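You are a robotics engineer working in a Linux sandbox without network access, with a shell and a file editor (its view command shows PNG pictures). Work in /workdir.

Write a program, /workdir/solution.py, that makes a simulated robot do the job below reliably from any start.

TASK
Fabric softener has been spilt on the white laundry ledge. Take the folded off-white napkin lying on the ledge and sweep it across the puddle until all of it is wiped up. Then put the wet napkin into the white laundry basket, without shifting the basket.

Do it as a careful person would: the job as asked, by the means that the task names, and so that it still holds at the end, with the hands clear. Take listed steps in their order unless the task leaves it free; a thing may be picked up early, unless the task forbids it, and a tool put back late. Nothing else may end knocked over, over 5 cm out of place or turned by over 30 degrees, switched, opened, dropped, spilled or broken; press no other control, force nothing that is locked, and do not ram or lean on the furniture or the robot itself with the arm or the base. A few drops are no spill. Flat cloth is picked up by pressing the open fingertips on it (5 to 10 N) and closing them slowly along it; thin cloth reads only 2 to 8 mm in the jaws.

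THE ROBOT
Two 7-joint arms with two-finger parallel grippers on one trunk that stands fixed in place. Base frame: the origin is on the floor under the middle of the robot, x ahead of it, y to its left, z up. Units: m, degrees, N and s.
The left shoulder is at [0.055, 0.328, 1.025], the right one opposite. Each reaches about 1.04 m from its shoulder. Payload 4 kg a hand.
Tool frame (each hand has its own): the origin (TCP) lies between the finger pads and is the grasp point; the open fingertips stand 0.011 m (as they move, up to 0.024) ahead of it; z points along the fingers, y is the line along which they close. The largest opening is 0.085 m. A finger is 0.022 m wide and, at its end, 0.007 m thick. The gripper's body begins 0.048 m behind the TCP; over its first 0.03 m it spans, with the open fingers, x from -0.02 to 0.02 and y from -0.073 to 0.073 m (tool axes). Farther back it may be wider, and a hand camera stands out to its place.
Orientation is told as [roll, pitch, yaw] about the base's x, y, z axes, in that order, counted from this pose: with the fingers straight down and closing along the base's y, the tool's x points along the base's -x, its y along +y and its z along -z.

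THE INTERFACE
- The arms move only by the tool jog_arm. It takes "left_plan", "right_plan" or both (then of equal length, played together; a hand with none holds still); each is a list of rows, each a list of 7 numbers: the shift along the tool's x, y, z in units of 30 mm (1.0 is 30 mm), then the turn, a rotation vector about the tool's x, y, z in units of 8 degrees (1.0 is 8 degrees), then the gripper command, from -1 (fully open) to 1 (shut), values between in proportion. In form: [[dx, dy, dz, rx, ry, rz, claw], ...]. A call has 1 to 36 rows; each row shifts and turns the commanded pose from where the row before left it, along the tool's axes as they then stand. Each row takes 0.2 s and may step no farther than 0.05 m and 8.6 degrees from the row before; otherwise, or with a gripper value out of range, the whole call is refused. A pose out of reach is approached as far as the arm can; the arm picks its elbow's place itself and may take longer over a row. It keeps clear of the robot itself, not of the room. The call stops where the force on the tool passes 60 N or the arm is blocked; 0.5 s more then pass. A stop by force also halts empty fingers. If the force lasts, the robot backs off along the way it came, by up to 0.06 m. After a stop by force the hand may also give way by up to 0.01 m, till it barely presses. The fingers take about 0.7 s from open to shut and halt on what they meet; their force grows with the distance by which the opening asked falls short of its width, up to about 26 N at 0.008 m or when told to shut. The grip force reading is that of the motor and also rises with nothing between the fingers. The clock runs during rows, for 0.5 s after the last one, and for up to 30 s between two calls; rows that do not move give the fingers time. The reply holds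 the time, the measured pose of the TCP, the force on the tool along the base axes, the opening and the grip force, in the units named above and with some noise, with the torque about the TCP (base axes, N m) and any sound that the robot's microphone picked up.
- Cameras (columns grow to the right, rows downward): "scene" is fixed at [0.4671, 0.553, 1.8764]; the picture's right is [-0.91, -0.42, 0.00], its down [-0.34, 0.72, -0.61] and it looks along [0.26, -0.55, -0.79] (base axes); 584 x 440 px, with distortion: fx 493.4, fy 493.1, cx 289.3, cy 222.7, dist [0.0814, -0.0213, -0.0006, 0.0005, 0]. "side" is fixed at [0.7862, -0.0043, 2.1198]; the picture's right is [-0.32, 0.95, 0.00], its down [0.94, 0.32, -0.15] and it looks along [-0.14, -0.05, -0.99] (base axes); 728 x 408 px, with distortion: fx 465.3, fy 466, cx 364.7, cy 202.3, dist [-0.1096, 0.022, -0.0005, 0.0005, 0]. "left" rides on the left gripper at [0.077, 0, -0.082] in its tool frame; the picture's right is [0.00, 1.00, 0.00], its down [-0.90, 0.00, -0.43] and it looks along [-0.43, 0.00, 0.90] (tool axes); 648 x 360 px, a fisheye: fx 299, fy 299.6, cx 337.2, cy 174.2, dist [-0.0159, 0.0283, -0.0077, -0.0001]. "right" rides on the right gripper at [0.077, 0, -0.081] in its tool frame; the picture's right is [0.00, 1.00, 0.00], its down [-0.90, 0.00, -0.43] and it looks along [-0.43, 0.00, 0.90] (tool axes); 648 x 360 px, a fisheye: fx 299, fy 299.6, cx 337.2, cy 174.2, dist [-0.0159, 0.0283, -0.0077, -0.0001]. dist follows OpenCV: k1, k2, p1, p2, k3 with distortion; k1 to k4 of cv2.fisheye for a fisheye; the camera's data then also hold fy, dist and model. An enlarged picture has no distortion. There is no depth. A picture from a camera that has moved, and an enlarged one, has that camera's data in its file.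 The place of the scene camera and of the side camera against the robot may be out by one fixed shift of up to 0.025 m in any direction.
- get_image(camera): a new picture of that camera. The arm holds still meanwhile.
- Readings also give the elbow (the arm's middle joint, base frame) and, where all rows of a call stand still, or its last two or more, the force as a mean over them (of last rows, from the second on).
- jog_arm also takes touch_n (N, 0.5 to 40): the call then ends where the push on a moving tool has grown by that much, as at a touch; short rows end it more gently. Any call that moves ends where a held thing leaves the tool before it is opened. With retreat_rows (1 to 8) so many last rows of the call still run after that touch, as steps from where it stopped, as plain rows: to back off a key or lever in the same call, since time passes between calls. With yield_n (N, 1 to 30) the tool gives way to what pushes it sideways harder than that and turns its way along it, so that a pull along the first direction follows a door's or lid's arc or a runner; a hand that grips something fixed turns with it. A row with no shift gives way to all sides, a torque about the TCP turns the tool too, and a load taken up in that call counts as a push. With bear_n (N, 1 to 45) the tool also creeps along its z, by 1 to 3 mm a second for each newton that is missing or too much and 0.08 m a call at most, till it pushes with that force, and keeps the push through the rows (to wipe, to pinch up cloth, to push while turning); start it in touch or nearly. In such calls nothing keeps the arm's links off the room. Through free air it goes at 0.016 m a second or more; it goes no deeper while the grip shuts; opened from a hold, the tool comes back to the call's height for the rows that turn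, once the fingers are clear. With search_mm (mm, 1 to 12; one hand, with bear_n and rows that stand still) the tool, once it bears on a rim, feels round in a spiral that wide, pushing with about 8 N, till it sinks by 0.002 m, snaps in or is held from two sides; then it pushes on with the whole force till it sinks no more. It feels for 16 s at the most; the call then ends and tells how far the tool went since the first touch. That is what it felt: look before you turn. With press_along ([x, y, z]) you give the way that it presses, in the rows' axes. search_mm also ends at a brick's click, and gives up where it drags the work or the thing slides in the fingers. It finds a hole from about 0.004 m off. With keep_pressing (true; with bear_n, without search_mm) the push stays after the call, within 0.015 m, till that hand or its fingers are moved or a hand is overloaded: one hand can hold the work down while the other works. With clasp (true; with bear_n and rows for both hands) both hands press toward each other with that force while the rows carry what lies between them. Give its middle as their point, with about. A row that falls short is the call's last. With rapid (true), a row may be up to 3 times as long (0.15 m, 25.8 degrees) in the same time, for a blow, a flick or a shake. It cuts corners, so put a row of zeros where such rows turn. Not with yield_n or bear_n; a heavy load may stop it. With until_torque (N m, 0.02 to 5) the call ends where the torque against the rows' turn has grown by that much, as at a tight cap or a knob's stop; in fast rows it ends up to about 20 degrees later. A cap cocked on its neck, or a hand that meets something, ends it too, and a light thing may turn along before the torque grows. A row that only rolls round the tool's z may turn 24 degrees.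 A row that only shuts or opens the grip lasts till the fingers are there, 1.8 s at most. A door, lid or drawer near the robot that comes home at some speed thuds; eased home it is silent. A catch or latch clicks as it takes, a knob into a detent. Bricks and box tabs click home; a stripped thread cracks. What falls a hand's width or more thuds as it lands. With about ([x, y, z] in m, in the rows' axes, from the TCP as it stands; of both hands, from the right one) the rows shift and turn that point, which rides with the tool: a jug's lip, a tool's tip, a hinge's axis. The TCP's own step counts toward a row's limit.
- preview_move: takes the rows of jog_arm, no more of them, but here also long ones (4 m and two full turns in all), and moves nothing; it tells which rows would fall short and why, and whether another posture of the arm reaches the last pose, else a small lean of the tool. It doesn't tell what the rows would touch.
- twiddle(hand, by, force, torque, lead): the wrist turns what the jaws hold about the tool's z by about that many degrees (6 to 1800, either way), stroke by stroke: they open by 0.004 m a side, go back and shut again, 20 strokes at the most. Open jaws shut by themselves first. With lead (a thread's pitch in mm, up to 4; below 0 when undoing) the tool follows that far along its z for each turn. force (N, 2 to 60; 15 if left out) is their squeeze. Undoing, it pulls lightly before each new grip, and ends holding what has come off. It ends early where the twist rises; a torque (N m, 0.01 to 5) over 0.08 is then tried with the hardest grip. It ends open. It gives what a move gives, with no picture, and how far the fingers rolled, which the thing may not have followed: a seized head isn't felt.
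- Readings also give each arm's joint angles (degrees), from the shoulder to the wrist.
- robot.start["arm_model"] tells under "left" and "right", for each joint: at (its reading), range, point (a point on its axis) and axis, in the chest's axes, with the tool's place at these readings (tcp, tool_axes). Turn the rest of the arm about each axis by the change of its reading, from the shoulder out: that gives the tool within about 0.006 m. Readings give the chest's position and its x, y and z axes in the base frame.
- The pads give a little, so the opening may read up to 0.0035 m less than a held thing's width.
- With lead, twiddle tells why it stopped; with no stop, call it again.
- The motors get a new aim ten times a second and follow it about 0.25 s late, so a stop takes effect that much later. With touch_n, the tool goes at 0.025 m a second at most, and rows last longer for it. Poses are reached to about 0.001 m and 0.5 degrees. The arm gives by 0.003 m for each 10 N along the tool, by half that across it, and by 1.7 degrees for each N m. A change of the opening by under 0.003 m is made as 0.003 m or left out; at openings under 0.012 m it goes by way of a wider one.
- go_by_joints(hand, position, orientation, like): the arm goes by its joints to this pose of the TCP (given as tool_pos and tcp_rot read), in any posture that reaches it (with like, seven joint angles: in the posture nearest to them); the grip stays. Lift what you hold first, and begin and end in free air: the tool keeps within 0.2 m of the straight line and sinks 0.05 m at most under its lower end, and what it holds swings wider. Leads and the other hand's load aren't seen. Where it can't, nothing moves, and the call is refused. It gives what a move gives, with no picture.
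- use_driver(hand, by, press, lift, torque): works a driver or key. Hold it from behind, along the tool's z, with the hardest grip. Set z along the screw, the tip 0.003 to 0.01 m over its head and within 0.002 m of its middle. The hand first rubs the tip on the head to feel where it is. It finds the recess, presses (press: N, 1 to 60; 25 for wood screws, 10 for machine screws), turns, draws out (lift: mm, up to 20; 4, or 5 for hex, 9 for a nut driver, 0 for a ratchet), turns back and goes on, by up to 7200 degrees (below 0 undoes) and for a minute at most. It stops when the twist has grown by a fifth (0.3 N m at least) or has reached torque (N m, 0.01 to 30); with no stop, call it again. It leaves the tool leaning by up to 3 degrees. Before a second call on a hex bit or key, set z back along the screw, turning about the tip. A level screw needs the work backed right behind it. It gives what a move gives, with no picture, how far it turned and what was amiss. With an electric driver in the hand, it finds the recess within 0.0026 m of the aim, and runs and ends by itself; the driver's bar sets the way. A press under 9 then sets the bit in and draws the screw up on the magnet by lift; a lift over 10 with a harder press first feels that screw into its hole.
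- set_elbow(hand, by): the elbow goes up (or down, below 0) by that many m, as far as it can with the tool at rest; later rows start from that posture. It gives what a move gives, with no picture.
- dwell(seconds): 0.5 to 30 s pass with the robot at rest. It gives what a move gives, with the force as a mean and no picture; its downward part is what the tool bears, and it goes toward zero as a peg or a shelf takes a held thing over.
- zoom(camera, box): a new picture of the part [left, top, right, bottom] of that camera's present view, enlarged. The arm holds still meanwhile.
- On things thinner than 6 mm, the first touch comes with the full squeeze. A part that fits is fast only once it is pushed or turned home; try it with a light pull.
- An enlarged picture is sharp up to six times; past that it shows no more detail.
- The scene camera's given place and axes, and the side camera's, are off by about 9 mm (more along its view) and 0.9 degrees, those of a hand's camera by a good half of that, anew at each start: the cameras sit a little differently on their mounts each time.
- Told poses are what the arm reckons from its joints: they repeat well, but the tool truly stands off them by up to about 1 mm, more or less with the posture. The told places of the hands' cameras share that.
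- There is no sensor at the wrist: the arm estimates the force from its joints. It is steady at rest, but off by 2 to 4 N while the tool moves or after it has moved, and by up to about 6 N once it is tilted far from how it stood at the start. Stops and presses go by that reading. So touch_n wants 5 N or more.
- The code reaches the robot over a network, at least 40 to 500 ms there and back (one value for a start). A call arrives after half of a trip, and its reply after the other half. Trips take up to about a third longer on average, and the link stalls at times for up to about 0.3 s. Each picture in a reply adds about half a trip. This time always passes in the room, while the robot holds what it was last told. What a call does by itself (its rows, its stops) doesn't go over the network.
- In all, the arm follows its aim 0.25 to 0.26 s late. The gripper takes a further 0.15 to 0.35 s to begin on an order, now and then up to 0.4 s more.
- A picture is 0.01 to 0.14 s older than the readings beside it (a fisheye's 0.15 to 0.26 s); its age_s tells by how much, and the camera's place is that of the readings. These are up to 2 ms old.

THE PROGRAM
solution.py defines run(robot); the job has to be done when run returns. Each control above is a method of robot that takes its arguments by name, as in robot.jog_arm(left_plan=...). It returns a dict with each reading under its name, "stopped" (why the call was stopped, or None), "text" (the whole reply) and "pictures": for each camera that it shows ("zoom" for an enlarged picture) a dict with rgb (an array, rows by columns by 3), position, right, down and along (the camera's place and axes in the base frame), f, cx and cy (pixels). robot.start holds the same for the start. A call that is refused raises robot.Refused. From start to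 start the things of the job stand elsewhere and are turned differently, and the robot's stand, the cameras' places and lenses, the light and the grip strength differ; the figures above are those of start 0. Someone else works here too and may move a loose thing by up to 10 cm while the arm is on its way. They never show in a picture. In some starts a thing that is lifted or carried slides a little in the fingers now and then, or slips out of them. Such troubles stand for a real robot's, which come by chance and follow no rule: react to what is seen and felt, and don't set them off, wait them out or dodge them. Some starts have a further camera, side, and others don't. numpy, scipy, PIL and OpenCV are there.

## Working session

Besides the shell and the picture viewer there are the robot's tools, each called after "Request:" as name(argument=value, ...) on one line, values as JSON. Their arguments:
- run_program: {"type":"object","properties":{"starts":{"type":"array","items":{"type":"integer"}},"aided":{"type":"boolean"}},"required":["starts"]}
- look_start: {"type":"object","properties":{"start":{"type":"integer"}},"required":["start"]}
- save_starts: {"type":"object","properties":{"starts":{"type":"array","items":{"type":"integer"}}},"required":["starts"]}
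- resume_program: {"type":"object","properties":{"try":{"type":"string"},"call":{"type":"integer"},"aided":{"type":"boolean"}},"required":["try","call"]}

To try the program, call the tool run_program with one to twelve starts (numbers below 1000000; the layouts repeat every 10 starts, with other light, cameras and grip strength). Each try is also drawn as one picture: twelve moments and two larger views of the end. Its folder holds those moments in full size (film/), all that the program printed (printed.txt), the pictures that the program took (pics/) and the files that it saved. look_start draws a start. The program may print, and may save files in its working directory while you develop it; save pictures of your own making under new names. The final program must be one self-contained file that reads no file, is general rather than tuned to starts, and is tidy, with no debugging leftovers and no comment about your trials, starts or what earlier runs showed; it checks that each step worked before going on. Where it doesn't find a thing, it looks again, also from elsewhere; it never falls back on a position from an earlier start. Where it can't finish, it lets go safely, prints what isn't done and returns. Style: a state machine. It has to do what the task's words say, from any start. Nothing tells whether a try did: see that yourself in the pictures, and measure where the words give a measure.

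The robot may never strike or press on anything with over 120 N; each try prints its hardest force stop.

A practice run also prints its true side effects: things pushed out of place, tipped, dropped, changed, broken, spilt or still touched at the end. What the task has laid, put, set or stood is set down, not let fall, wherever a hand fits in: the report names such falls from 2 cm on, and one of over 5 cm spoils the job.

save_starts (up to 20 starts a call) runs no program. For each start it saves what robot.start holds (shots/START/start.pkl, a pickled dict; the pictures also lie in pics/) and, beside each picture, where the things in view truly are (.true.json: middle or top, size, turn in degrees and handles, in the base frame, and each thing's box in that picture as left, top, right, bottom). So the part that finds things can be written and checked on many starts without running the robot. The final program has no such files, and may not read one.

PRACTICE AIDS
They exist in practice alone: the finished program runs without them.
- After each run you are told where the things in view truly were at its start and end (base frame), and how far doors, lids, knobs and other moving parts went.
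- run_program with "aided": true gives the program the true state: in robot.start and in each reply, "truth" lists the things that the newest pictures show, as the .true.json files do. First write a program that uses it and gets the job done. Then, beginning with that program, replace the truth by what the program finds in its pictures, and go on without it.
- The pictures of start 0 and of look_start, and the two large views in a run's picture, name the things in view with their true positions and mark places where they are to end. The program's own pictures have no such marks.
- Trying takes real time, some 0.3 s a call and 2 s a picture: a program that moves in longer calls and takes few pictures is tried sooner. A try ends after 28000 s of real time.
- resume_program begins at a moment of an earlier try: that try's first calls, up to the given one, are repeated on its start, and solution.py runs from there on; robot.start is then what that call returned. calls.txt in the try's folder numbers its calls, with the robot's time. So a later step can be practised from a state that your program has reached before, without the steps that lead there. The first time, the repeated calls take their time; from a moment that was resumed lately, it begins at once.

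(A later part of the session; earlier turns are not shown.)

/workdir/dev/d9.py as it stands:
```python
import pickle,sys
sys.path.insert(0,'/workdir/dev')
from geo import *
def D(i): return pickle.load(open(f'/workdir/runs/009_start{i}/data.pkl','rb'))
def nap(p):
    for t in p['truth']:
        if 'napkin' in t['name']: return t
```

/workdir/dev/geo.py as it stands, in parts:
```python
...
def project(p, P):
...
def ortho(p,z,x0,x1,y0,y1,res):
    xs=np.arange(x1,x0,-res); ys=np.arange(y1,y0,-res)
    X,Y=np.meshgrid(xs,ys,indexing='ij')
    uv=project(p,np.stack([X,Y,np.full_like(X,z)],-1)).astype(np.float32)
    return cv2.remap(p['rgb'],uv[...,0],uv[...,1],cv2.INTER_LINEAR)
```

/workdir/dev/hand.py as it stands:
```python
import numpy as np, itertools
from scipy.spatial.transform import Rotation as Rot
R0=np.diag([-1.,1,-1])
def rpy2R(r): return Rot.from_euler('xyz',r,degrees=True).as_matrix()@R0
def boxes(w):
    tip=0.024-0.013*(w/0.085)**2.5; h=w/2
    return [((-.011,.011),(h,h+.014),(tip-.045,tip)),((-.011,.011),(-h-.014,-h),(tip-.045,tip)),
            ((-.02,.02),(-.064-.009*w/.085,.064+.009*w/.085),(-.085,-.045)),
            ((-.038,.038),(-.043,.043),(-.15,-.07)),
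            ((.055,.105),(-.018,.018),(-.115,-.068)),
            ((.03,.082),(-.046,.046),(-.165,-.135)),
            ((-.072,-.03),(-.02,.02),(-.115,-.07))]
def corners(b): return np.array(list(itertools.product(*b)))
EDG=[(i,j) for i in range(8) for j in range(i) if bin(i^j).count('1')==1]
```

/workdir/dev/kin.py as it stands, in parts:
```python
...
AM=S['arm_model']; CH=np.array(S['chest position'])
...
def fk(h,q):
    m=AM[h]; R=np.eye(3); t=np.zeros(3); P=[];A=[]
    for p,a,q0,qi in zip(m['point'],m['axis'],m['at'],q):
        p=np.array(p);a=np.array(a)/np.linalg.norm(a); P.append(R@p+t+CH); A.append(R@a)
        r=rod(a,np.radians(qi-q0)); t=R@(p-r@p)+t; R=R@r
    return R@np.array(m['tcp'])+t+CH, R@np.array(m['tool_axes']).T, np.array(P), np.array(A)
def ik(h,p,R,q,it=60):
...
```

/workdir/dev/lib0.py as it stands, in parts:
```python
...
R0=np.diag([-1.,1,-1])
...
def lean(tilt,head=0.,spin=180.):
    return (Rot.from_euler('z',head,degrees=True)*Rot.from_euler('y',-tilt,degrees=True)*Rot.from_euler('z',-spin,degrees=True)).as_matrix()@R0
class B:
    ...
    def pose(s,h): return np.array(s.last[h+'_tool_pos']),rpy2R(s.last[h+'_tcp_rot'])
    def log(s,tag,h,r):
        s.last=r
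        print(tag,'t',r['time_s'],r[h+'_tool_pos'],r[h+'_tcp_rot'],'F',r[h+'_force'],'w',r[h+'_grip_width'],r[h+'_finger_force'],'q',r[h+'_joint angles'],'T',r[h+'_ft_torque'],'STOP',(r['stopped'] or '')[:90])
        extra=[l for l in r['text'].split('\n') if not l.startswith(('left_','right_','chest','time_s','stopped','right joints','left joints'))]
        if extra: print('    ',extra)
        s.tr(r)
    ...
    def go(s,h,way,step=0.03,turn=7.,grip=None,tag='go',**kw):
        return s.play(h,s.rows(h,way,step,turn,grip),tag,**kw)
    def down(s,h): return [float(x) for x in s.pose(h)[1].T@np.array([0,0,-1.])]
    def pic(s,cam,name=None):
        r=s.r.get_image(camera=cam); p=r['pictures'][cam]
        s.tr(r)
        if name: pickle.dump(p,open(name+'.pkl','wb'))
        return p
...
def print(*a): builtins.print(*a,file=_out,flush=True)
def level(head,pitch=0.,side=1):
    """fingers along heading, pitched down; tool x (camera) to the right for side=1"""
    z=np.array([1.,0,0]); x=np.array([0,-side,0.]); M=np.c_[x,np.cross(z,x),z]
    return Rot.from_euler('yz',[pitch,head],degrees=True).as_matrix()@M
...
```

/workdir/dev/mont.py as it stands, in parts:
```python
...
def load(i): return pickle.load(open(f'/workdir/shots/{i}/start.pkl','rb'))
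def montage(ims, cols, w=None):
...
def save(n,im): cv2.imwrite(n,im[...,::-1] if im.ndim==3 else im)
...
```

View /workdir/dev/o.png

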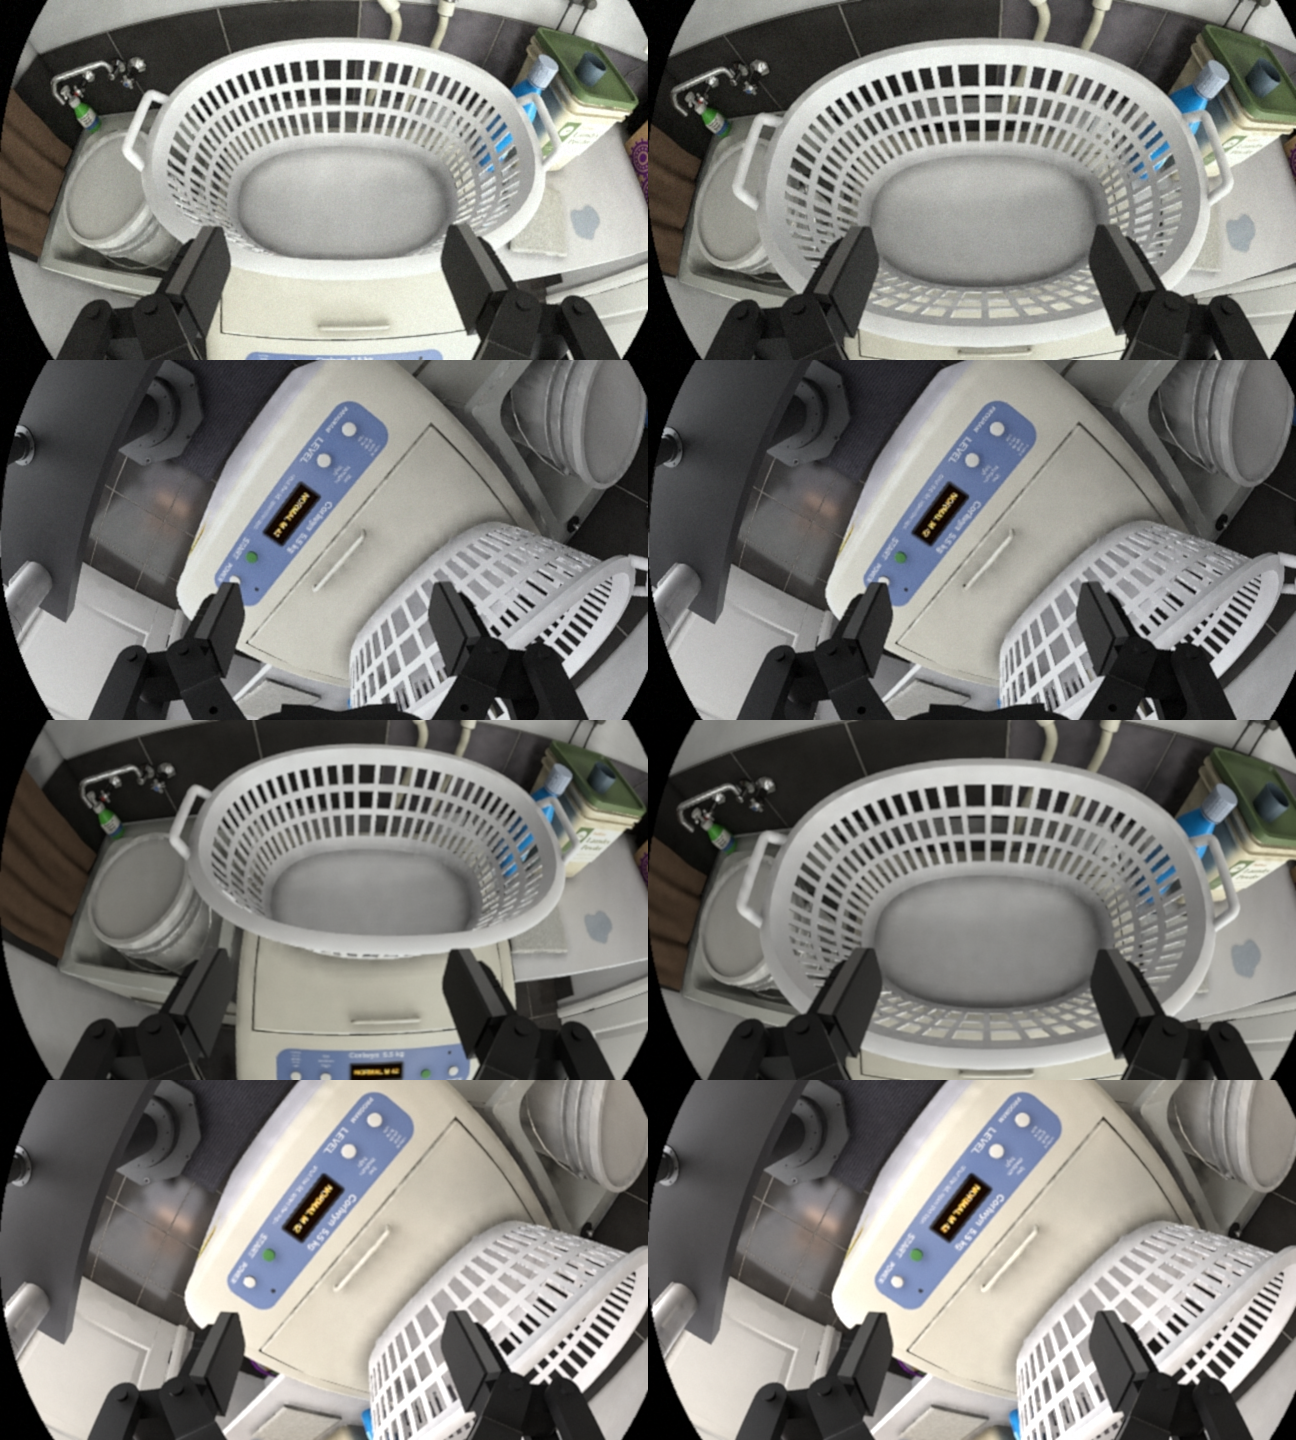

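```bash
cd /workdir; for i in 20 21 22 23 24 25 26 27 28 29; do echo == $i; grep -A1 '^go' runs/009_start$i/log.txt | tail -12 | grep -v '^--' | grep -v napkin | cut -c1-330 | grep -E 'reach|STOP .+[a-z]' ; done; grep '^go' runs/009_start21/log.txt | tail -5 | cut -c1-260;  grep '^go' runs/009_start20/log.txt | tail -5 | cut -c1-260; python3 -c "
import sys; sys.path.insert(0,'dev')
from kin import *
print(AM['left']['range']);print(AM['right']['range'])
import pickle
for i in range(10):
    s=pickle.load(open(f'shots/{i}/start.pkl','rb')); print(s['left_joint angles'],s['right_joint angles'],s['left_tool_pos'])
"
```

```text
== 20
== 21
     ['left hand out of reach, approached as far as the arm can: row 7 (row 7: joint 6, 7 at its end (1 is at the shoulder); short by 0.011 m and 6.0 degrees)']
     ['left hand out of reach, approached as far as the arm can: row 1 (row 1: joint 6, 7 at its end (1 is at the shoulder); short by 0.016 m and 7.0 degrees)']
== 22
     ['left hand out of reach, approached as far as the arm can: row 7 (row 7: joint 6, 7 at its end (1 is at the shoulder); short by 0.011 m and 6.0 degrees)']
     ['left hand out of reach, approached as far as the arm can: row 1 (row 1: joint 6, 7 at its end (1 is at the shoulder); short by 0.018 m and 7.0 degrees)']
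== 23
== 24
     ['left hand out of reach, approached as far as the arm can: row 7 (row 7: joint 6, 7 at its end (1 is at the shoulder); short by 0.011 m and 6.0 degrees)']
     ['left hand out of reach, approached as far as the arm can: row 1 (row 1: joint 6, 7 at its end (1 is at the shoulder); short by 0.017 m and 7.0 degrees)']
== 25
== 26
== 27
     ['left hand out of reach, approached as far as the arm can: row 7 (row 7: joint 6, 7 at its end (1 is at the shoulder); short by 0.011 m and 6.0 degrees)']
     ['left hand out of reach, approached as far as the arm can: row 1 (row 1: joint 6, 7 at its end (1 is at the shoulder); short by 0.016 m and 7.0 degrees)']
== 28
     ['left hand out of reach, approached as far as the arm can: row 7 (row 7: joint 6, 7 at its end (1 is at the shoulder); short by 0.011 m and 6.0 degrees)']
     ['left hand out of reach, approached as far as the arm can: row 1 (row 1: joint 6, 7 at its end (1 is at the shoulder); short by 0.018 m and 7.0 degrees)']
== 29
go t 15.6 [0.4485, -0.6501, 1.1481] [0.0, 15.2, -179.9] F [1.3, -0.3, -0.5] w 0.0851 0.0 q [-74.7, 24.1, -47.9, 66.8, 9.7, 83.2, 31.5] T [0.33, 0.26, 0.07] STOP 
go t 17.6 [0.4345, 0.3141, 1.1973] [11.9, -4.4, -51.7] F [0.3, 0.1, -0.3] w 0.0851 0.1 q [131.4, -42.5, 54.6, 81.1, 53.7, 117.4, 175.2] T [0.0, 0.15, 0.02] STOP 
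go t 18.7 [0.434, 0.3131, 1.1974] [12.0, -4.3, -52.1] F [-0.4, 0.6, -0.1] w 0.0851 0.0 q [131.4, -42.5, 54.6, 81.2, 53.6, 117.4, 175.5] T [0.03, 0.31, 0.04] STOP 
go t 23.7 [0.6808, 0.1506, 1.321] [-55.2, 0.2, 74.9] F [-0.4, 1.1, -0.9] w 0.0851 0.1 q [145.4, -28.2, 91.2, 69.1, 57.3, 59.3, 57.3] T [-0.04, 0.2, -0.17] STOP 
go t 25.8 [0.7593, 0.2702, 1.2588] [-41.7, 0.0, 75.1] F [-0.9, -0.5, -0.5] w 0.0851 0.0 q [152.6, -42.5, 96.1, 45.5, 56.8, 76.7, 80.1] T [0.12, 0.12, 0.01] STOP 
go t 16.9 [0.4479, -0.6486, 1.1486] [-0.3, 15.4, 179.7] F [-0.5, 2.8, -1.2] w 0.0851 0.0 q [91.9, -28.8, 109.3, 69.8, 20.9, 84.8, 23.9] T [-0.33, 0.04, -0.12] STOP 
go t 22.1 [0.6203, 0.1996, 1.3603] [0.0, 54.8, -179.8] F [-0.3, -1.3, 0.8] w 0.0851 0.1 q [-112.6, -9.4, -119.3, 66.5, 1.4, 54.7, -11.6] T [-0.2, 0.15, 0.06] STOP 
go t 24.3 [0.6997, 0.1853, 1.3407] [-0.1, 50.1, 179.6] F [0.0, -0.8, -0.2] w 0.0851 0.1 q [-137.4, -23.5, -128.0, 48.7, -19.0, 64.8, -1.4] T [0.01, 0.01, 0.18] STOP 
go t 28.1 [0.6799, 0.1, 1.3198] [-55.0, 0.1, 75.2] F [0.6, -1.1, 1.0] w 0.0851 0.0 q [-137.7, -16.0, -147.0, 63.5, -11.7, 47.9, 93.3] T [0.02, 0.34, -0.18] STOP 
go t 30.8 [0.7603, 0.2198, 1.2604] [-41.9, 0.1, 75.1] F [0.3, -1.2, 0.4] w 0.0851 0.0 q [-161.2, -31.8, -141.7, 41.8, -36.1, 71.9, 111.9] T [-0.03, 0.09, 0.04] STOP 
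[[-175.0, 175.0], [-126.0, 126.0], [-175.0, 175.0], [2.0, 145.0], [-175.0, 175.0], [-117.0, 117.0], [-175.0, 175.0]]
[[-175.0, 175.0], [-126.0, 126.0], [-175.0, 175.0], [2.0, 145.0], [-175.0, 175.0], [-117.0, 117.0], [-175.0, 175.0]]
[-108.8, -20.3, -77.8, 89.9, -19.9, 94.2, -149.9] [104.3, -27.7, 70.2, 92.8, 26.1, 96.5, 146.7] [0.3739, 0.3352, 1.1294]
[-109.0, -20.2, -77.9, 89.8, -20.1, 94.2, -149.7] [104.2, -27.6, 70.1, 92.9, 26.1, 96.5, 146.7] [0.3744, 0.3355, 1.1295]
[-108.8, -20.2, -77.9, 89.9, -19.9, 94.1, -149.7] [104.3, -27.7, 70.1, 92.9, 26.1, 96.4, 146.7] [0.3743, 0.3356, 1.1296]
[-108.7, -20.3, -77.7, 89.8, -20.0, 94.2, -149.8] [104.3, -27.7, 70.1, 92.8, 26.1, 96.5, 146.7] [0.3744, 0.3348, 1.1294]
[101.1, -24.0, 72.1, 92.9, 22.9, 94.5, 151.4] [-70.3, 25.2, -101.8, 89.8, 24.7, 95.2, 149.9] [0.3736, 0.3357, 1.1293]
[-108.8, -20.3, -77.9, 89.9, -19.9, 94.2, -149.8] [104.3, -27.7, 70.2, 92.8, 26.1, 96.5, 146.6] [0.3738, 0.3353, 1.1292]
[-108.8, -20.3, -77.8, 89.8, -19.9, 94.3, -149.8] [104.3, -27.7, 70.2, 92.9, 26.1, 96.5, 146.7] [0.3737, 0.3353, 1.1294]
[101.1, -23.9, 72.1, 92.9, 22.9, 94.5, 151.4] [-70.3, 25.2, -101.6, 89.8, 24.8, 95.1, 149.8] [0.3734, 0.3351, 1.1296]
[101.1, -24.1, 72.1, 92.8, 22.9, 94.5, 151.4] [-70.3, 25.2, -101.7, 89.8, 24.8, 95.1, 149.8] [0.3738, 0.3358, 1.1297]
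[-108.8, -20.3, -77.8, 89.8, -19.9, 94.2, -149.8] [104.3, -27.7, 70.1, 92.9, 26.1, 96.5, 146.7] [0.3738, 0.3355, 1.1294]
```

```bash
cd /workdir/dev; cat > v4.py <<'E'
from d9 import *
import sys
z=float(sys.argv[1])
def se(a,b,n,k=200):
    t=np.linspace(0,2*np.pi,k,endpoint=False); c,s=np.cos(t),np.sin(t)
    return np.c_[a*np.sign(c)*abs(c)**(2/n),b*np.sign(s)*abs(s)**(2/n)]
ims=[]
for i,name in ((20,'bfirst'),(20,'bsurvey'),(25,'bfirst'),(25,'bcarry1'),(23,'bcarry2'),(26,'bsurvey')):
    d=D(i); p=d[name]; c=d['off']+[.835,.185,0]; r=0.001
    im=ortho(p,z,c[0]-.22,c[0]+.22,c[1]-.35,c[1]+.35,r)
    for a,b,n in ((.178,.275,2.5),(.155,.25,2.5)):
        for x,y in se(a,b,n,100): cv2.circle(im,(int(round((.35-y)/r)),int(round((.22-x)/r))),1,(255,0,0),-1)
    ims.append(im)
save('o.png',montage(ims,2))
E
python3 v4.py 1.17
```

```text
(no output)
```

View /workdir/dev/o.png

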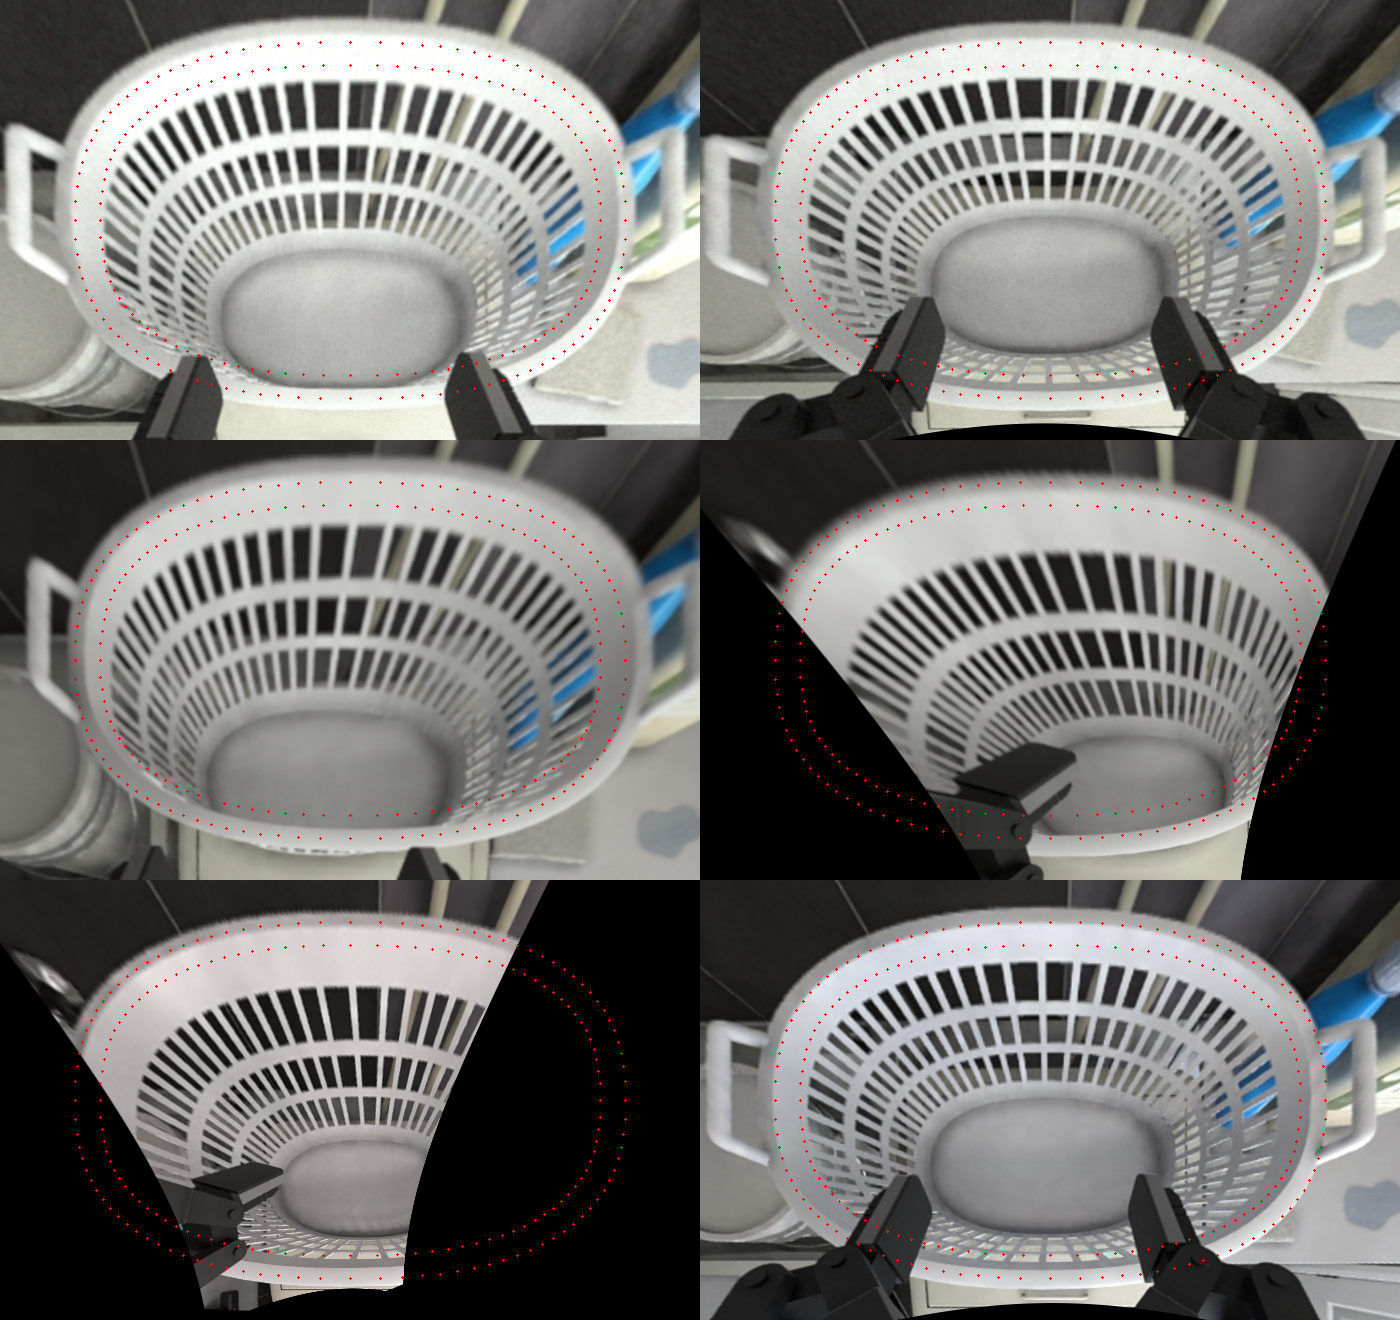

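```bash
cd /workdir/dev; cat > v5.py <<'E'
from d9 import *
from scipy.optimize import least_squares
from scipy.ndimage import map_coordinates, gaussian_filter, gaussian_filter1d
from scipy.spatial.transform import Rotation as Rot
from hand import boxes, corners
K=180
T=np.linspace(0,2*np.pi,K,endpoint=False)
def se(a,b,n,z):
    c,s=np.cos(T),np.sin(T); r=(abs(c)**n+abs(s)**n)**(-1/n)
    return np.c_[a*r*c,b*r*s,z+0*T]
def fmask(p):
    P,R=p['pose']; m=np.zeros(p['rgb'].shape[:2],np.uint8)
    for sg in (1,-1):
        pts=[]
        for b in (((-.014,.014),(.04,.06),(-.03,.014)),((-.024,.024),(.02,.078),(-.08,-.025))):
            c=corners(b)*[1,sg,1]; pts.append(c)
        uv=project(p,np.vstack(pts)@R.T+P)
        cv2.fillConvexPoly(m,cv2.convexHull(uv.astype(np.int32)),1)
    return cv2.dilate(m,np.ones((15,15),np.uint8))
views=[]
starts=[]
for i in range(20,30):
    d=D(i)
    for name in ('bfirst','bsurvey','bcarry1','bcarry2'):
        p=d[name]
        if name in('bfirst','bsurvey') and p['pose'][0][0]<0.55: continue
        p['L']=gaussian_filter(np.log(p['rgb'].astype(float).mean(2)+10),0.8); p['m']=fmask(p); p['c']=d['off']+[.835,.185,0]; p['i']=i-20; p['name']=name
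        views.append(p)
def cam(p,e):
    R=p['pose'][1]; q=dict(p); q['position']=np.array(p['position'])+R@e[:3]
    r=Rot.from_rotvec(R@e[3:]).as_matrix()
    for k in ('right','down','along'): q[k]=r@np.array(p[k])
    return q
def rings(x): return [se(x[0],x[1],x[2],x[3]),se(x[4],x[5],x[2],x[6]),se(x[7],x[8],x[9],0.939)]
x=np.r_[.185,.28,2.5,1.178, .163,.258,1.14, .125,.205,2.5, np.zeros(60)]
def measure(x,w):
    obs=[]
    for p in views:
        q=cam(p,x[10+6*p['i']:16+6*p['i']])
        for k,ring in enumerate(rings(x)):
            uv=project(q,ring+p['c']); t=np.roll(uv,-1,0)-np.roll(uv,1,0); n=np.c_[t[:,1],-t[:,0]]; n/=np.linalg.norm(n,axis=1,keepdims=True)
            out=project(q,ring*[1.02,1.02,1]+p['c'])-uv; n*=np.sign((n*out).sum(1))[:,None]
            s=np.arange(-w-1,w+1.1,0.5); P=uv[:,None]+n[:,None]*s[None,:,None]
            prof=map_coordinates(p['L'],[P[...,1],P[...,0]],order=1)
            prof=gaussian_filter1d(prof,1.5,axis=0,mode='wrap')
            g=np.gradient(prof,axis=1)
            if k==0: f=-g
            elif k==1: f=g
            else: f=gaussian_filter1d(prof,3,axis=1,order=2)*8
            f=f[:,2:-2]; j=f.argmax(1); d=s[2:-2][j]
            H,W=p['L'].shape
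            ok=(uv[:,0]>12)&(uv[:,0]<W-12)&(uv[:,1]>10)&(uv[:,1]<H-10)&(f.max(1)>(0.02,0.01,0.004)[k])&(j>0)&(j<f.shape[1]-1)
            ok[ok]&=p['m'][uv[ok,1].astype(int),uv[ok,0].astype(int)]==0
            if k==0: ok&=np.abs(np.cos(T))>0.3
            if k==1: ok&=np.cos(T)>(-0.2)
            if k==2: ok&=np.cos(T)>(-0.2 if p['name'] in('bfirst','bcarry1') else -2)
            obs.append((p,k,ok,uv+n*d[:,None],n))
    return obs
def res(x,obs):
    r=[];RR=rings(x)
    for p,k,ok,uv,n in obs:
        q=cam(p,x[10+6*p['i']:16+6*p['i']]); r.append(((project(q,RR[k][ok]+p['c'])-uv[ok])*n[ok]).sum(1)*(1,1,.5)[k])
    r.append((x[10:].reshape(-1,6)/[.003,.003,.003,.005,.005,.005]).ravel()*2)
    return np.concatenate(r)
for w in (10,8,6,4,3):
    obs=measure(x,w); s=least_squares(res,x,args=(obs,),loss='soft_l1',f_scale=0.7,x_scale=np.r_[.01,.01,.1,.01,.01,.01,.01,.01,.01,.1,np.full(60,.005)],max_nfev=8); x=s.x
    print(w,x[:10].round(4),np.median(abs(s.fun)).round(2),len(s.fun))
print((x[10:].reshape(-1,6)*[1000,1000,1000,57.3,57.3,57.3]).round(1))
ims=[]
for p in [views[k] for k in (0,1,2,3,8,9)]:
    q=cam(p,x[10+6*p['i']:16+6*p['i']]); im=p['rgb'].copy()
    for ring in rings(x)+[se(x[0]-.013,x[1]-.013,x[2],x[3])[::3]]:
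        for u,v in project(q,ring+p['c']): cv2.circle(im,(int(round(u)),int(round(v))),0,(255,0,0),-1)
    ims.append(im)
save('o.png',montage(ims,2))
E
time python3 v5.py
```

```text
10 [0.1903 0.2815 2.4636 1.1717 0.1675 0.2595 1.1382 0.1206 0.207  2.4914] 0.55 6962
8 [0.1906 0.2829 2.4152 1.1688 0.1656 0.2582 1.1379 0.1201 0.2058 2.4299] 0.28 7083
6 [0.1906 0.2831 2.4059 1.1689 0.1654 0.2582 1.1381 0.1201 0.2058 2.4253] 0.27 7150
4 [0.1906 0.2832 2.41   1.1688 0.1657 0.2585 1.1379 0.1201 0.2059 2.4251] 0.27 7127
3 [0.1906 0.2833 2.4133 1.1688 0.166  0.2587 1.1377 0.1201 0.2059 2.4191] 0.26 7106
[[-4.1 -1.3  5.9 -0.9 -0.4  0.1]
 [ 2.5 -0.8 -8.7 -0.9  0.1 -0.2]
 [-8.9 -0.4 -5.3 -0.1  0.  -0. ]
 [-0.   3.8 -1.9  0.3  0.4  0.1]
 [ 3.   2.9  0.1 -1.1  0.   0.3]
 [-0.4  6.4 10.7  0.9 -0.6  0.5]
 [-4.9  9.1  0.4  0.   0.2  0.2]
 [-2.7 -3.9 -1.4 -0.5  0.1 -0.3]
 [-6.7 -3.1  3.3 -0.4  0.   0.1]
 [-3.   7.5 -3.6  0.9  0.1 -0. ]]
real	0m10.609s
user	0m15.022s
sys	0m0.229s
```

View /workdir/dev/o.png

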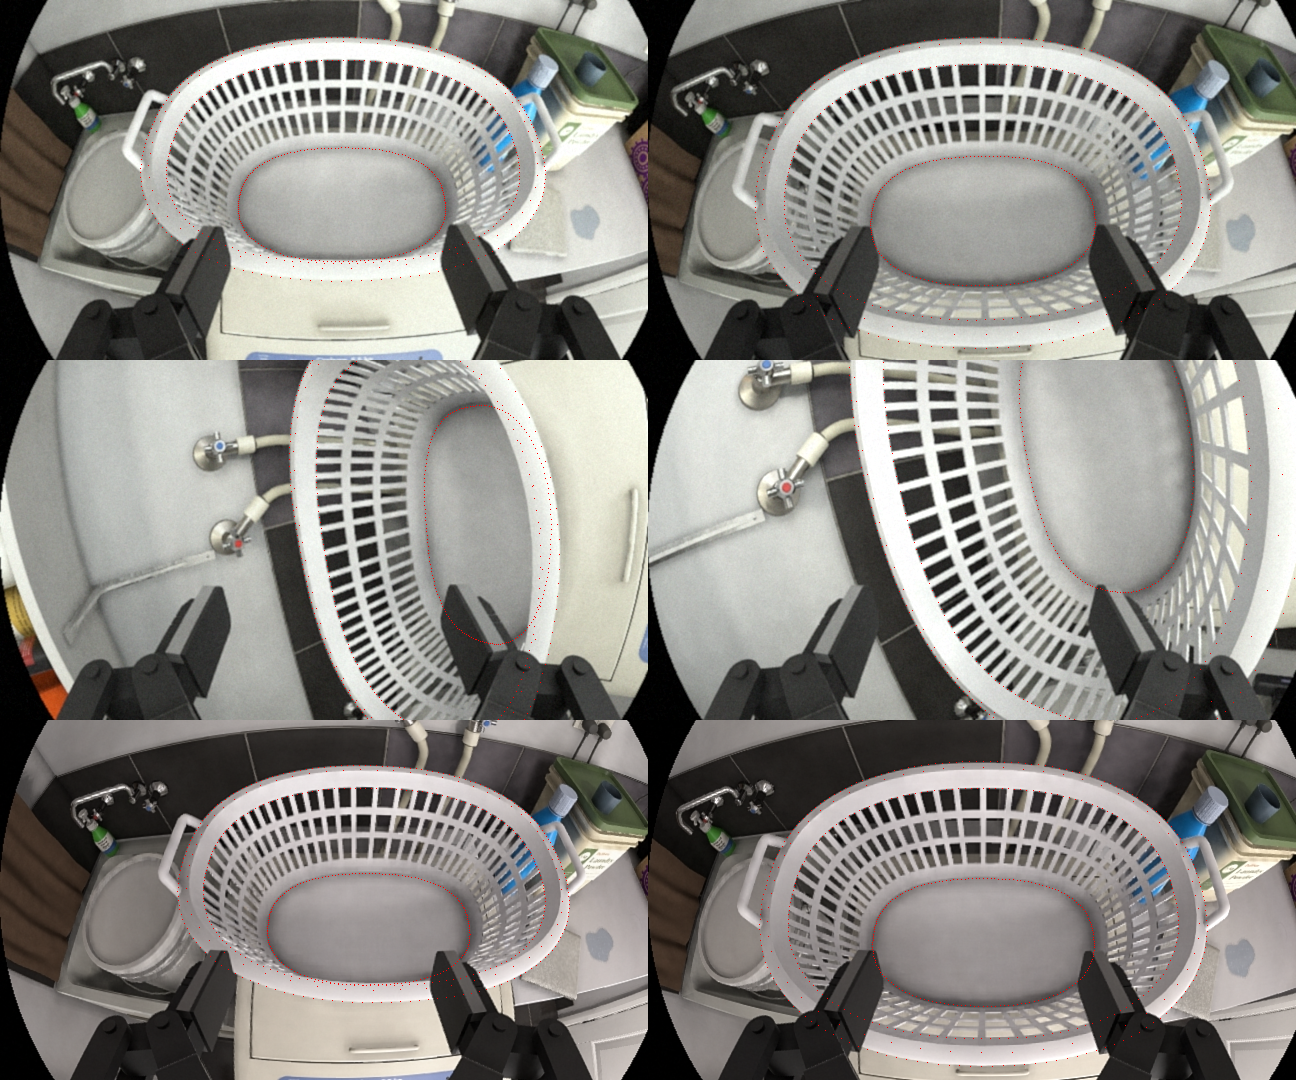

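```bash
cd /workdir/dev; cat > t2.py <<'E'
from kin import *
exec(open('lib0.py').read().split('class B')[0]); exec('def level'+open('lib0.py').read().split('def level')[1])
def show(h,p,R,q):
    q,e=ik(h,np.array(p),R,q,200); print(h,p,q.round(0),round(e,4),'elbow',fk(h,q)[2][3].round(2)); return q
q=show('right',[.42,-.33,1.2],lean(20),[-30,5,-20,95,0,60,0])
q=show('right',[.6,-.33,1.16],lean(31),q)
q=show('right',[.78,-.22,.93],lean(30),q)
q=show('right',[.78,-.6,.93],lean(30),q)
q=show('right',[.55,-.42,1.05],lean(45,25),q)
q=show('right',[.6,-.35,.907],level(30,0,-1),[-50,71,-34,128,57,-69,119])
q=show('right',[.6,-.35,.907],level(30,0,1),[-50,71,-34,128,57,-69,-61])
q=show('left',[.42,.33,1.3],lean(40),[0,-10,0,95,0,60,0])
q=show('left',[.62,.2,1.36],lean(52),q)
q=show('left',[.66,.2,1.36],level(0,40,1),q)
q=show('left',[.55,-.1,1.2],level(-22,20,1),q)
q=show('left',[.55,-.28,1.0],level(-22,0,1),q)
q=show('left',[.63,-.31,.907],level(-22,0,1),q)
E
python3 t2.py
cat > e10.py <<'E'
def R2rpy(R): return [float(a) for a in Rot.from_matrix(R@R0.T).as_euler('xyz',degrees=True)]
def run(robot):
    b=B(robot)
    T={t['name']:t for t in robot.start['truth']}
    bk=np.array(T['white laundry basket']['top']); off=bk-[0.835,0.185,0.937]
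    print(robot.start['left_joint angles'],robot.start['right_joint angles'])
    def gj(h,p,R,like):
        try: b.log('gj',h,robot.go_by_joints(hand=h,position=[float(x) for x in p],orientation=R2rpy(R),like=like))
        except robot.Refused as e: print('refused',e)
    h='right'
    gj(h,[.45,-.33,1.18],lean(20),[-30,10,-20,95,0,60,0])
    b.go(h,[([.6,-.33,1.16],lean(31))]); b.pic(h); n=np.array(b.nap['centre'])
    b.go(h,[([n[0]-.01,n[1],0.96],lean(30))]); b.pic(h); n=np.array(b.nap['centre'])
    b.go(h,[([n[0]-.01,n[1],0.95],lean(30))])
    b.go(h,[([n[0]-.01,n[1],0.90],lean(30))],step=0.004,touch_n=6,tag='touch')
    p,R=b.pose(h)
    p=off+[.74,-.27,p[2]]
    b.go(h,[(p,lean(30))],step=0.01,bear_n=8,press_along=b.down(h),tag='drag'); b.pic(h)
    b.go(h,[(p,lean(30,-20))],turn=2,bear_n=8,press_along=b.down(h),tag='turn-20'); b.pic(h)
    b.go(h,[(p,lean(30,20))],turn=2,bear_n=8,press_along=b.down(h),tag='turn20'); b.pic(h)
    b.go(h,[(p+[-.03,0,0],lean(30,0))],turn=2,bear_n=8,press_along=b.down(h),tag='turn0'); b.pic(h)
    b.go(h,[(p+[0,0,.1],lean(30))]); b.go(h,[([.55,-.42,1.05],lean(45,25))]); b.go(h,[(off+[.56,-.36,.907],level(30,0,-1))])
    b.go(h,[(off+[.56,-.6,.907],level(15,0,-1))])
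    b.go(h,[([.55,-.5,1.05],lean(45,15)),([.45,-.65,1.15],lean(20))])
    h='left'
    gj(h,[.45,.33,1.28],lean(40),[0,5,0,95,0,60,0])
    b.go(h,[([.62,.2,1.36],lean(52))]); b.pic(h)
    b.go(h,[(off+[.66,.185,1.36],level(0,45,1))]); b.pic(h)
    b.go(h,[(off+[.55,-.1,1.2],level(-22,20,1))])
    b.go(h,[(off+[.55,-.28,1.0],level(-22,0,1))])
    b.go(h,[(off+[.57,-.28,.907],level(-22,0,1))])
    b.go(h,[(off+[.63,-.3,1.0],level(-22,0,1)),(off+[.66,-.25,1.26],level(-22,10,1)),(off+[.74,.2,1.3],level(-10,45,1))]); b.pic(h)
    b.go(h,[(off+[.83,.185,1.08],level(-10,56,1))]); b.pic(h)
    b.go(h,[(off+[.72,.2,1.3],level(-10,50,1))])
E
cat lib0.py e10.py > ../solution.py
```

```text
right [0.42, -0.33, 1.2] [-29.  -8. -23.  88.  -5.  79.   6.] 0.0 elbow [ 0.   -0.31  1.44]
right [0.6, -0.33, 1.16] [-24.  11. -30.  83.   9.  57.  -7.] 0.0001 elbow [ 0.13 -0.37  1.44]
right [0.78, -0.22, 0.93] [  0.  46. -21.  70.  33.  40. -32.] 0.0001 elbow [ 0.36 -0.33  1.32]
right [0.78, -0.6, 0.93] [-40.  56. -38.  55.  26.  48.  12.] 0.0 elbow [ 0.32 -0.56  1.26]
right [0.55, -0.42, 1.05] [-87.  35. -83. 110.  12.  28.  34.] 0.0 elbow [ 0.06 -0.56  1.37]
right [0.6, -0.35, 0.907] [-57.  70. -32. 126.  67. -66. 112.] 0.0 elbow [ 0.27 -0.66  1.17]
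right [0.6, -0.35, 0.907] [-57.  70. -32. 126.  67. -66. -68.] 0.0 elbow [ 0.27 -0.66  1.17]
left [0.42, 0.33, 1.3] [ -0. -18.   0.  87.  -0.  71.   0.] 0.0 elbow [-0.07  0.34  1.42]
left [0.62, 0.2, 1.36] [  3.   7. -23.  63.  26.  63. -27.] 0.0 elbow [0.11 0.33 1.44]
left [0.66, 0.2, 1.36] [ -1.  16. -33.  52.  32.  69.  63.] 0.0 elbow [0.17 0.34 1.43]
left [0.55, -0.1, 1.2] [ 31.  17. -32.  99.  95.  40. -12.] 0.0002 elbow [0.16 0.27 1.43]
left [0.55, -0.28, 1.0] [ 54.  60. -23.  87. 138.  77. -52.] 0.0 elbow [0.28 0.04 1.24]
left [0.63, -0.31, 0.907] [ 52.  74. -20.  69. 144.  70. -53.] 0.0 elbow [0.31 0.01 1.14]
```

Request:
run_program(starts=[20,21,25], aided=true)

```text
start 20: the program ran to its end; ended at 78 s after 33 calls; force stops 0; side effects: folded napkin was laid on the spill, not wiped over it; picture: runs/010_start20/film.png
truly, at the start (base frame, m): folded napkin middle [0.726, -0.221, 0.907], turned -101.0 degrees; white laundry basket top [0.835, 0.185, 0.937], turned -90.0 degrees; washer program button middle [0.489, 0.331, 0.888], slid to -0.0 (shut 0.0, open 0.003); washer water level button middle [0.489, 0.276, 0.888], slid to -0.0 (shut 0.0, open 0.003); washer start button middle [0.489, 0.09, 0.888], slid to -0.0 (shut 0.0, open 0.003); washer power button middle [0.489, 0.035, 0.888], slid to -0.0 (shut 0.0, open 0.003)
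truly, at the end (base frame, m): folded napkin middle [0.727, -0.294, 0.907], turned -115.0 degrees; white laundry basket top [0.835, 0.185, 0.937], turned -90.0 degrees; laundry basket middle [0.835, 0.185, 1.065], turned -90.0 degrees; hot washing machine tap middle [1.078, 0.147, 1.255], turned to 180.0 degrees (shut 0.0, open 180.0); leather dye bottle middle [0.95, 0.176, 1.63], turned -10.0 degrees; washing machine lid middle [0.771, 0.168, 0.911], turned to -0.0 degrees (shut 0.0, open 100.0); cold washing machine tap middle [1.078, -0.011, 1.255], turned to 180.0 degrees (shut 0.0, open 180.0); empty dye catcher box middle [0.97, 0.319, 1.63], turned 7.0 degrees; right switch on the ledge power point middle [0.7, -0.983, 1.099], turned to -10.0 degrees (shut -10.0, open 10.0); tub of surface wipes middle [0.998, 0.132, 1.631], turned -65.0 degrees; car sponge middle [0.983, 0.255, 1.637]; folded jute bag middle [0.814, -0.871, 1.114], turned -90.0 degrees; barrier cream bottle middle [0.96, 0.058, 1.659], turned 10.0 degrees; dryer heat dial middle [0.728, -0.548, 1.486], turned to 0.0 degrees (shut -50.0, open 50.0); hose washer cap middle [0.945, -0.095, 1.553], turned -80.0 degrees
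truly, parts that move: washer program button slides from 0 (shut) to 3 (open) mm: -0 at the start, -0 to -0 on the way, -0 at the end; washer water level button slides from 0 (shut) to 3 (open) mm: -0 at the start, -0 to -0 on the way, -0 at the end; washer start button slides from 0 (shut) to 3 (open) mm: -0 at the start, -0 to -0 on the way, -0 at the end; washer power button slides from 0 (shut) to 3 (open) mm: -0 at the start, -0 to -0 on the way, -0 at the end; dryer timer dial turns from 0 (shut) to 240 (open) degrees: 0 at the start, 0 to 0 on the way, 0 at the end; dryer heat dial turns from -50 (shut) to 50 (open) degrees: 0 at the start, 0 to 0 on the way, 0 at the end; washing machine lid turns from 0 (shut) to 100 (open) degrees: -0 at the start, -0 to -0 on the way, -0 at the end; right switch on the ledge power point turns from -10 (shut) to 10 (open) degrees: -10 at the start, -10 to -10 on the way, -10 at the end

start 21: the program ran to its end; ended at 82 s after 33 calls; force stops 0; side effects: folded napkin was laid on the spill, not wiped over it; picture: runs/010_start21/film.png
truly, at the start (base frame, m): folded napkin middle [0.741, -0.206, 0.907], turned -5.0 degrees; white laundry basket top [0.835, 0.235, 0.937], turned -90.0 degrees; washer water level button middle [0.489, 0.326, 0.888], slid to -0.0 (shut 0.0, open 0.003); washer program button middle [0.489, 0.381, 0.888], slid to -0.0 (shut 0.0, open 0.003); washer start button middle [0.489, 0.14, 0.888], slid to -0.0 (shut 0.0, open 0.003); washer power button middle [0.489, 0.085, 0.888], slid to -0.0 (shut 0.0, open 0.003)
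truly, at the end (base frame, m): folded napkin middle [0.715, -0.253, 0.907], turned -17.0 degrees; white laundry basket top [0.835, 0.235, 0.937], turned -90.0 degrees; laundry basket middle [0.835, 0.235, 1.065], turned -90.0 degrees; hot washing machine tap middle [1.078, 0.197, 1.255], turned to 180.0 degrees (shut 0.0, open 180.0); right switch on the ledge power point middle [0.7, -0.933, 1.099], turned to -10.0 degrees (shut -10.0, open 10.0); leather dye bottle middle [0.95, 0.226, 1.63], turned -10.0 degrees; washing machine lid middle [0.771, 0.218, 0.911], turned to -0.0 degrees (shut 0.0, open 100.0); folded jute bag middle [0.814, -0.821, 1.114], turned -90.0 degrees; left switch on the ledge power point middle [0.75, -0.933, 1.099], turned to -10.0 degrees (shut -10.0, open 10.0); cold washing machine tap middle [1.078, 0.039, 1.255], turned to 180.0 degrees (shut 0.0, open 180.0); empty dye catcher box middle [0.97, 0.369, 1.63], turned 7.0 degrees; tub of surface wipes middle [0.998, 0.182, 1.631], turned -65.0 degrees; car sponge middle [0.983, 0.305, 1.637]; barrier cream bottle middle [0.96, 0.108, 1.659], turned 10.0 degrees; hose washer cap middle [0.945, -0.045, 1.553], turned -80.0 degrees
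truly, parts that move: washer water level button slides from 0 (shut) to 3 (open) mm: -0 at the start, -0 to -0 on the way, -0 at the end; washer program button slides from 0 (shut) to 3 (open) mm: -0 at the start, -0 to -0 on the way, -0 at the end; washer start button slides from 0 (shut) to 3 (open) mm: -0 at the start, -0 to -0 on the way, -0 at the end; washer power button slides from 0 (shut) to 3 (open) mm: -0 at the start, -0 to -0 on the way, -0 at the end; dryer timer dial turns from 0 (shut) to 240 (open) degrees: 0 at the start, 0 to 0 on the way, 0 at the end; dryer heat dial turns from -50 (shut) to 50 (open) degrees: 0 at the start, 0 to 0 on the way, 0 at the end; washing machine lid turns from 0 (shut) to 100 (open) degrees: -0 at the start, -0 to -0 on the way, -0 at the end; hot washing machine tap turns from 0 (shut) to 180 (open) degrees: 180 at the start, 180 to 180 on the way, 180 at the end

start 25: the program ran to its end; ended at 79 s after 33 calls; force stops 0; side effects: folded napkin was laid on the spill, not wiped over it; picture: runs/010_start25/film.png
truly, at the start (base frame, m): folded napkin middle [0.848, -0.259, 0.907], turned -94.0 degrees; white laundry basket top [0.885, 0.135, 0.937], turned -90.0 degrees; washer program button middle [0.539, 0.281, 0.888], slid to -0.0 (shut 0.0, open 0.003); washer water level button middle [0.539, 0.226, 0.888], slid to -0.0 (shut 0.0, open 0.003); washer start button middle [0.539, 0.04, 0.888], slid to -0.0 (shut 0.0, open 0.003); washer power button middle [0.539, -0.015, 0.888], slid to -0.0 (shut 0.0, open 0.003)
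truly, at the end (base frame, m): folded napkin middle [0.755, -0.345, 0.907], turned -105.0 degrees; white laundry basket top [0.885, 0.135, 0.937], turned -90.0 degrees; laundry basket middle [0.885, 0.135, 1.065], turned -90.0 degrees; hot washing machine tap middle [1.128, 0.097, 1.255], turned to 180.0 degrees (shut 0.0, open 180.0); washing machine lid middle [0.821, 0.118, 0.911], turned to -0.0 degrees (shut 0.0, open 100.0); cold washing machine tap middle [1.128, -0.061, 1.255], turned to 180.0 degrees (shut 0.0, open 180.0); leather dye bottle middle [1.0, 0.126, 1.63], turned -10.0 degrees; empty dye catcher box middle [1.02, 0.269, 1.63], turned 7.0 degrees; lid middle [1.015, -0.222, 1.184], turned -10.0 degrees; tub of surface wipes middle [1.048, 0.082, 1.631], turned -65.0 degrees
truly, parts that move: washer program button slides from 0 (shut) to 3 (open) mm: -0 at the start, -0 to -0 on the way, -0 at the end; washer water level button slides from 0 (shut) to 3 (open) mm: -0 at the start, -0 to -0 on the way, -0 at the end; washer start button slides from 0 (shut) to 3 (open) mm: -0 at the start, -0 to -0 on the way, -0 at the end; washer power button slides from 0 (shut) to 3 (open) mm: -0 at the start, -0 to -0 on the way, -0 at the end; dryer timer dial turns from 0 (shut) to 240 (open) degrees: 0 at the start, 0 to 0 on the way, 0 at the end; washing machine lid turns from 0 (shut) to 100 (open) degrees: -0 at the start, -0 to -0 on the way, -0 at the end; hot washing machine tap turns from 0 (shut) to 180 (open) degrees: 180 at the start, 180 to 180 on the way, 180 at the end; cold washing machine tap turns from 0 (shut) to 180 (open) degrees: 180 at the start, 180 to 180 on the way, 180 at the end
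```

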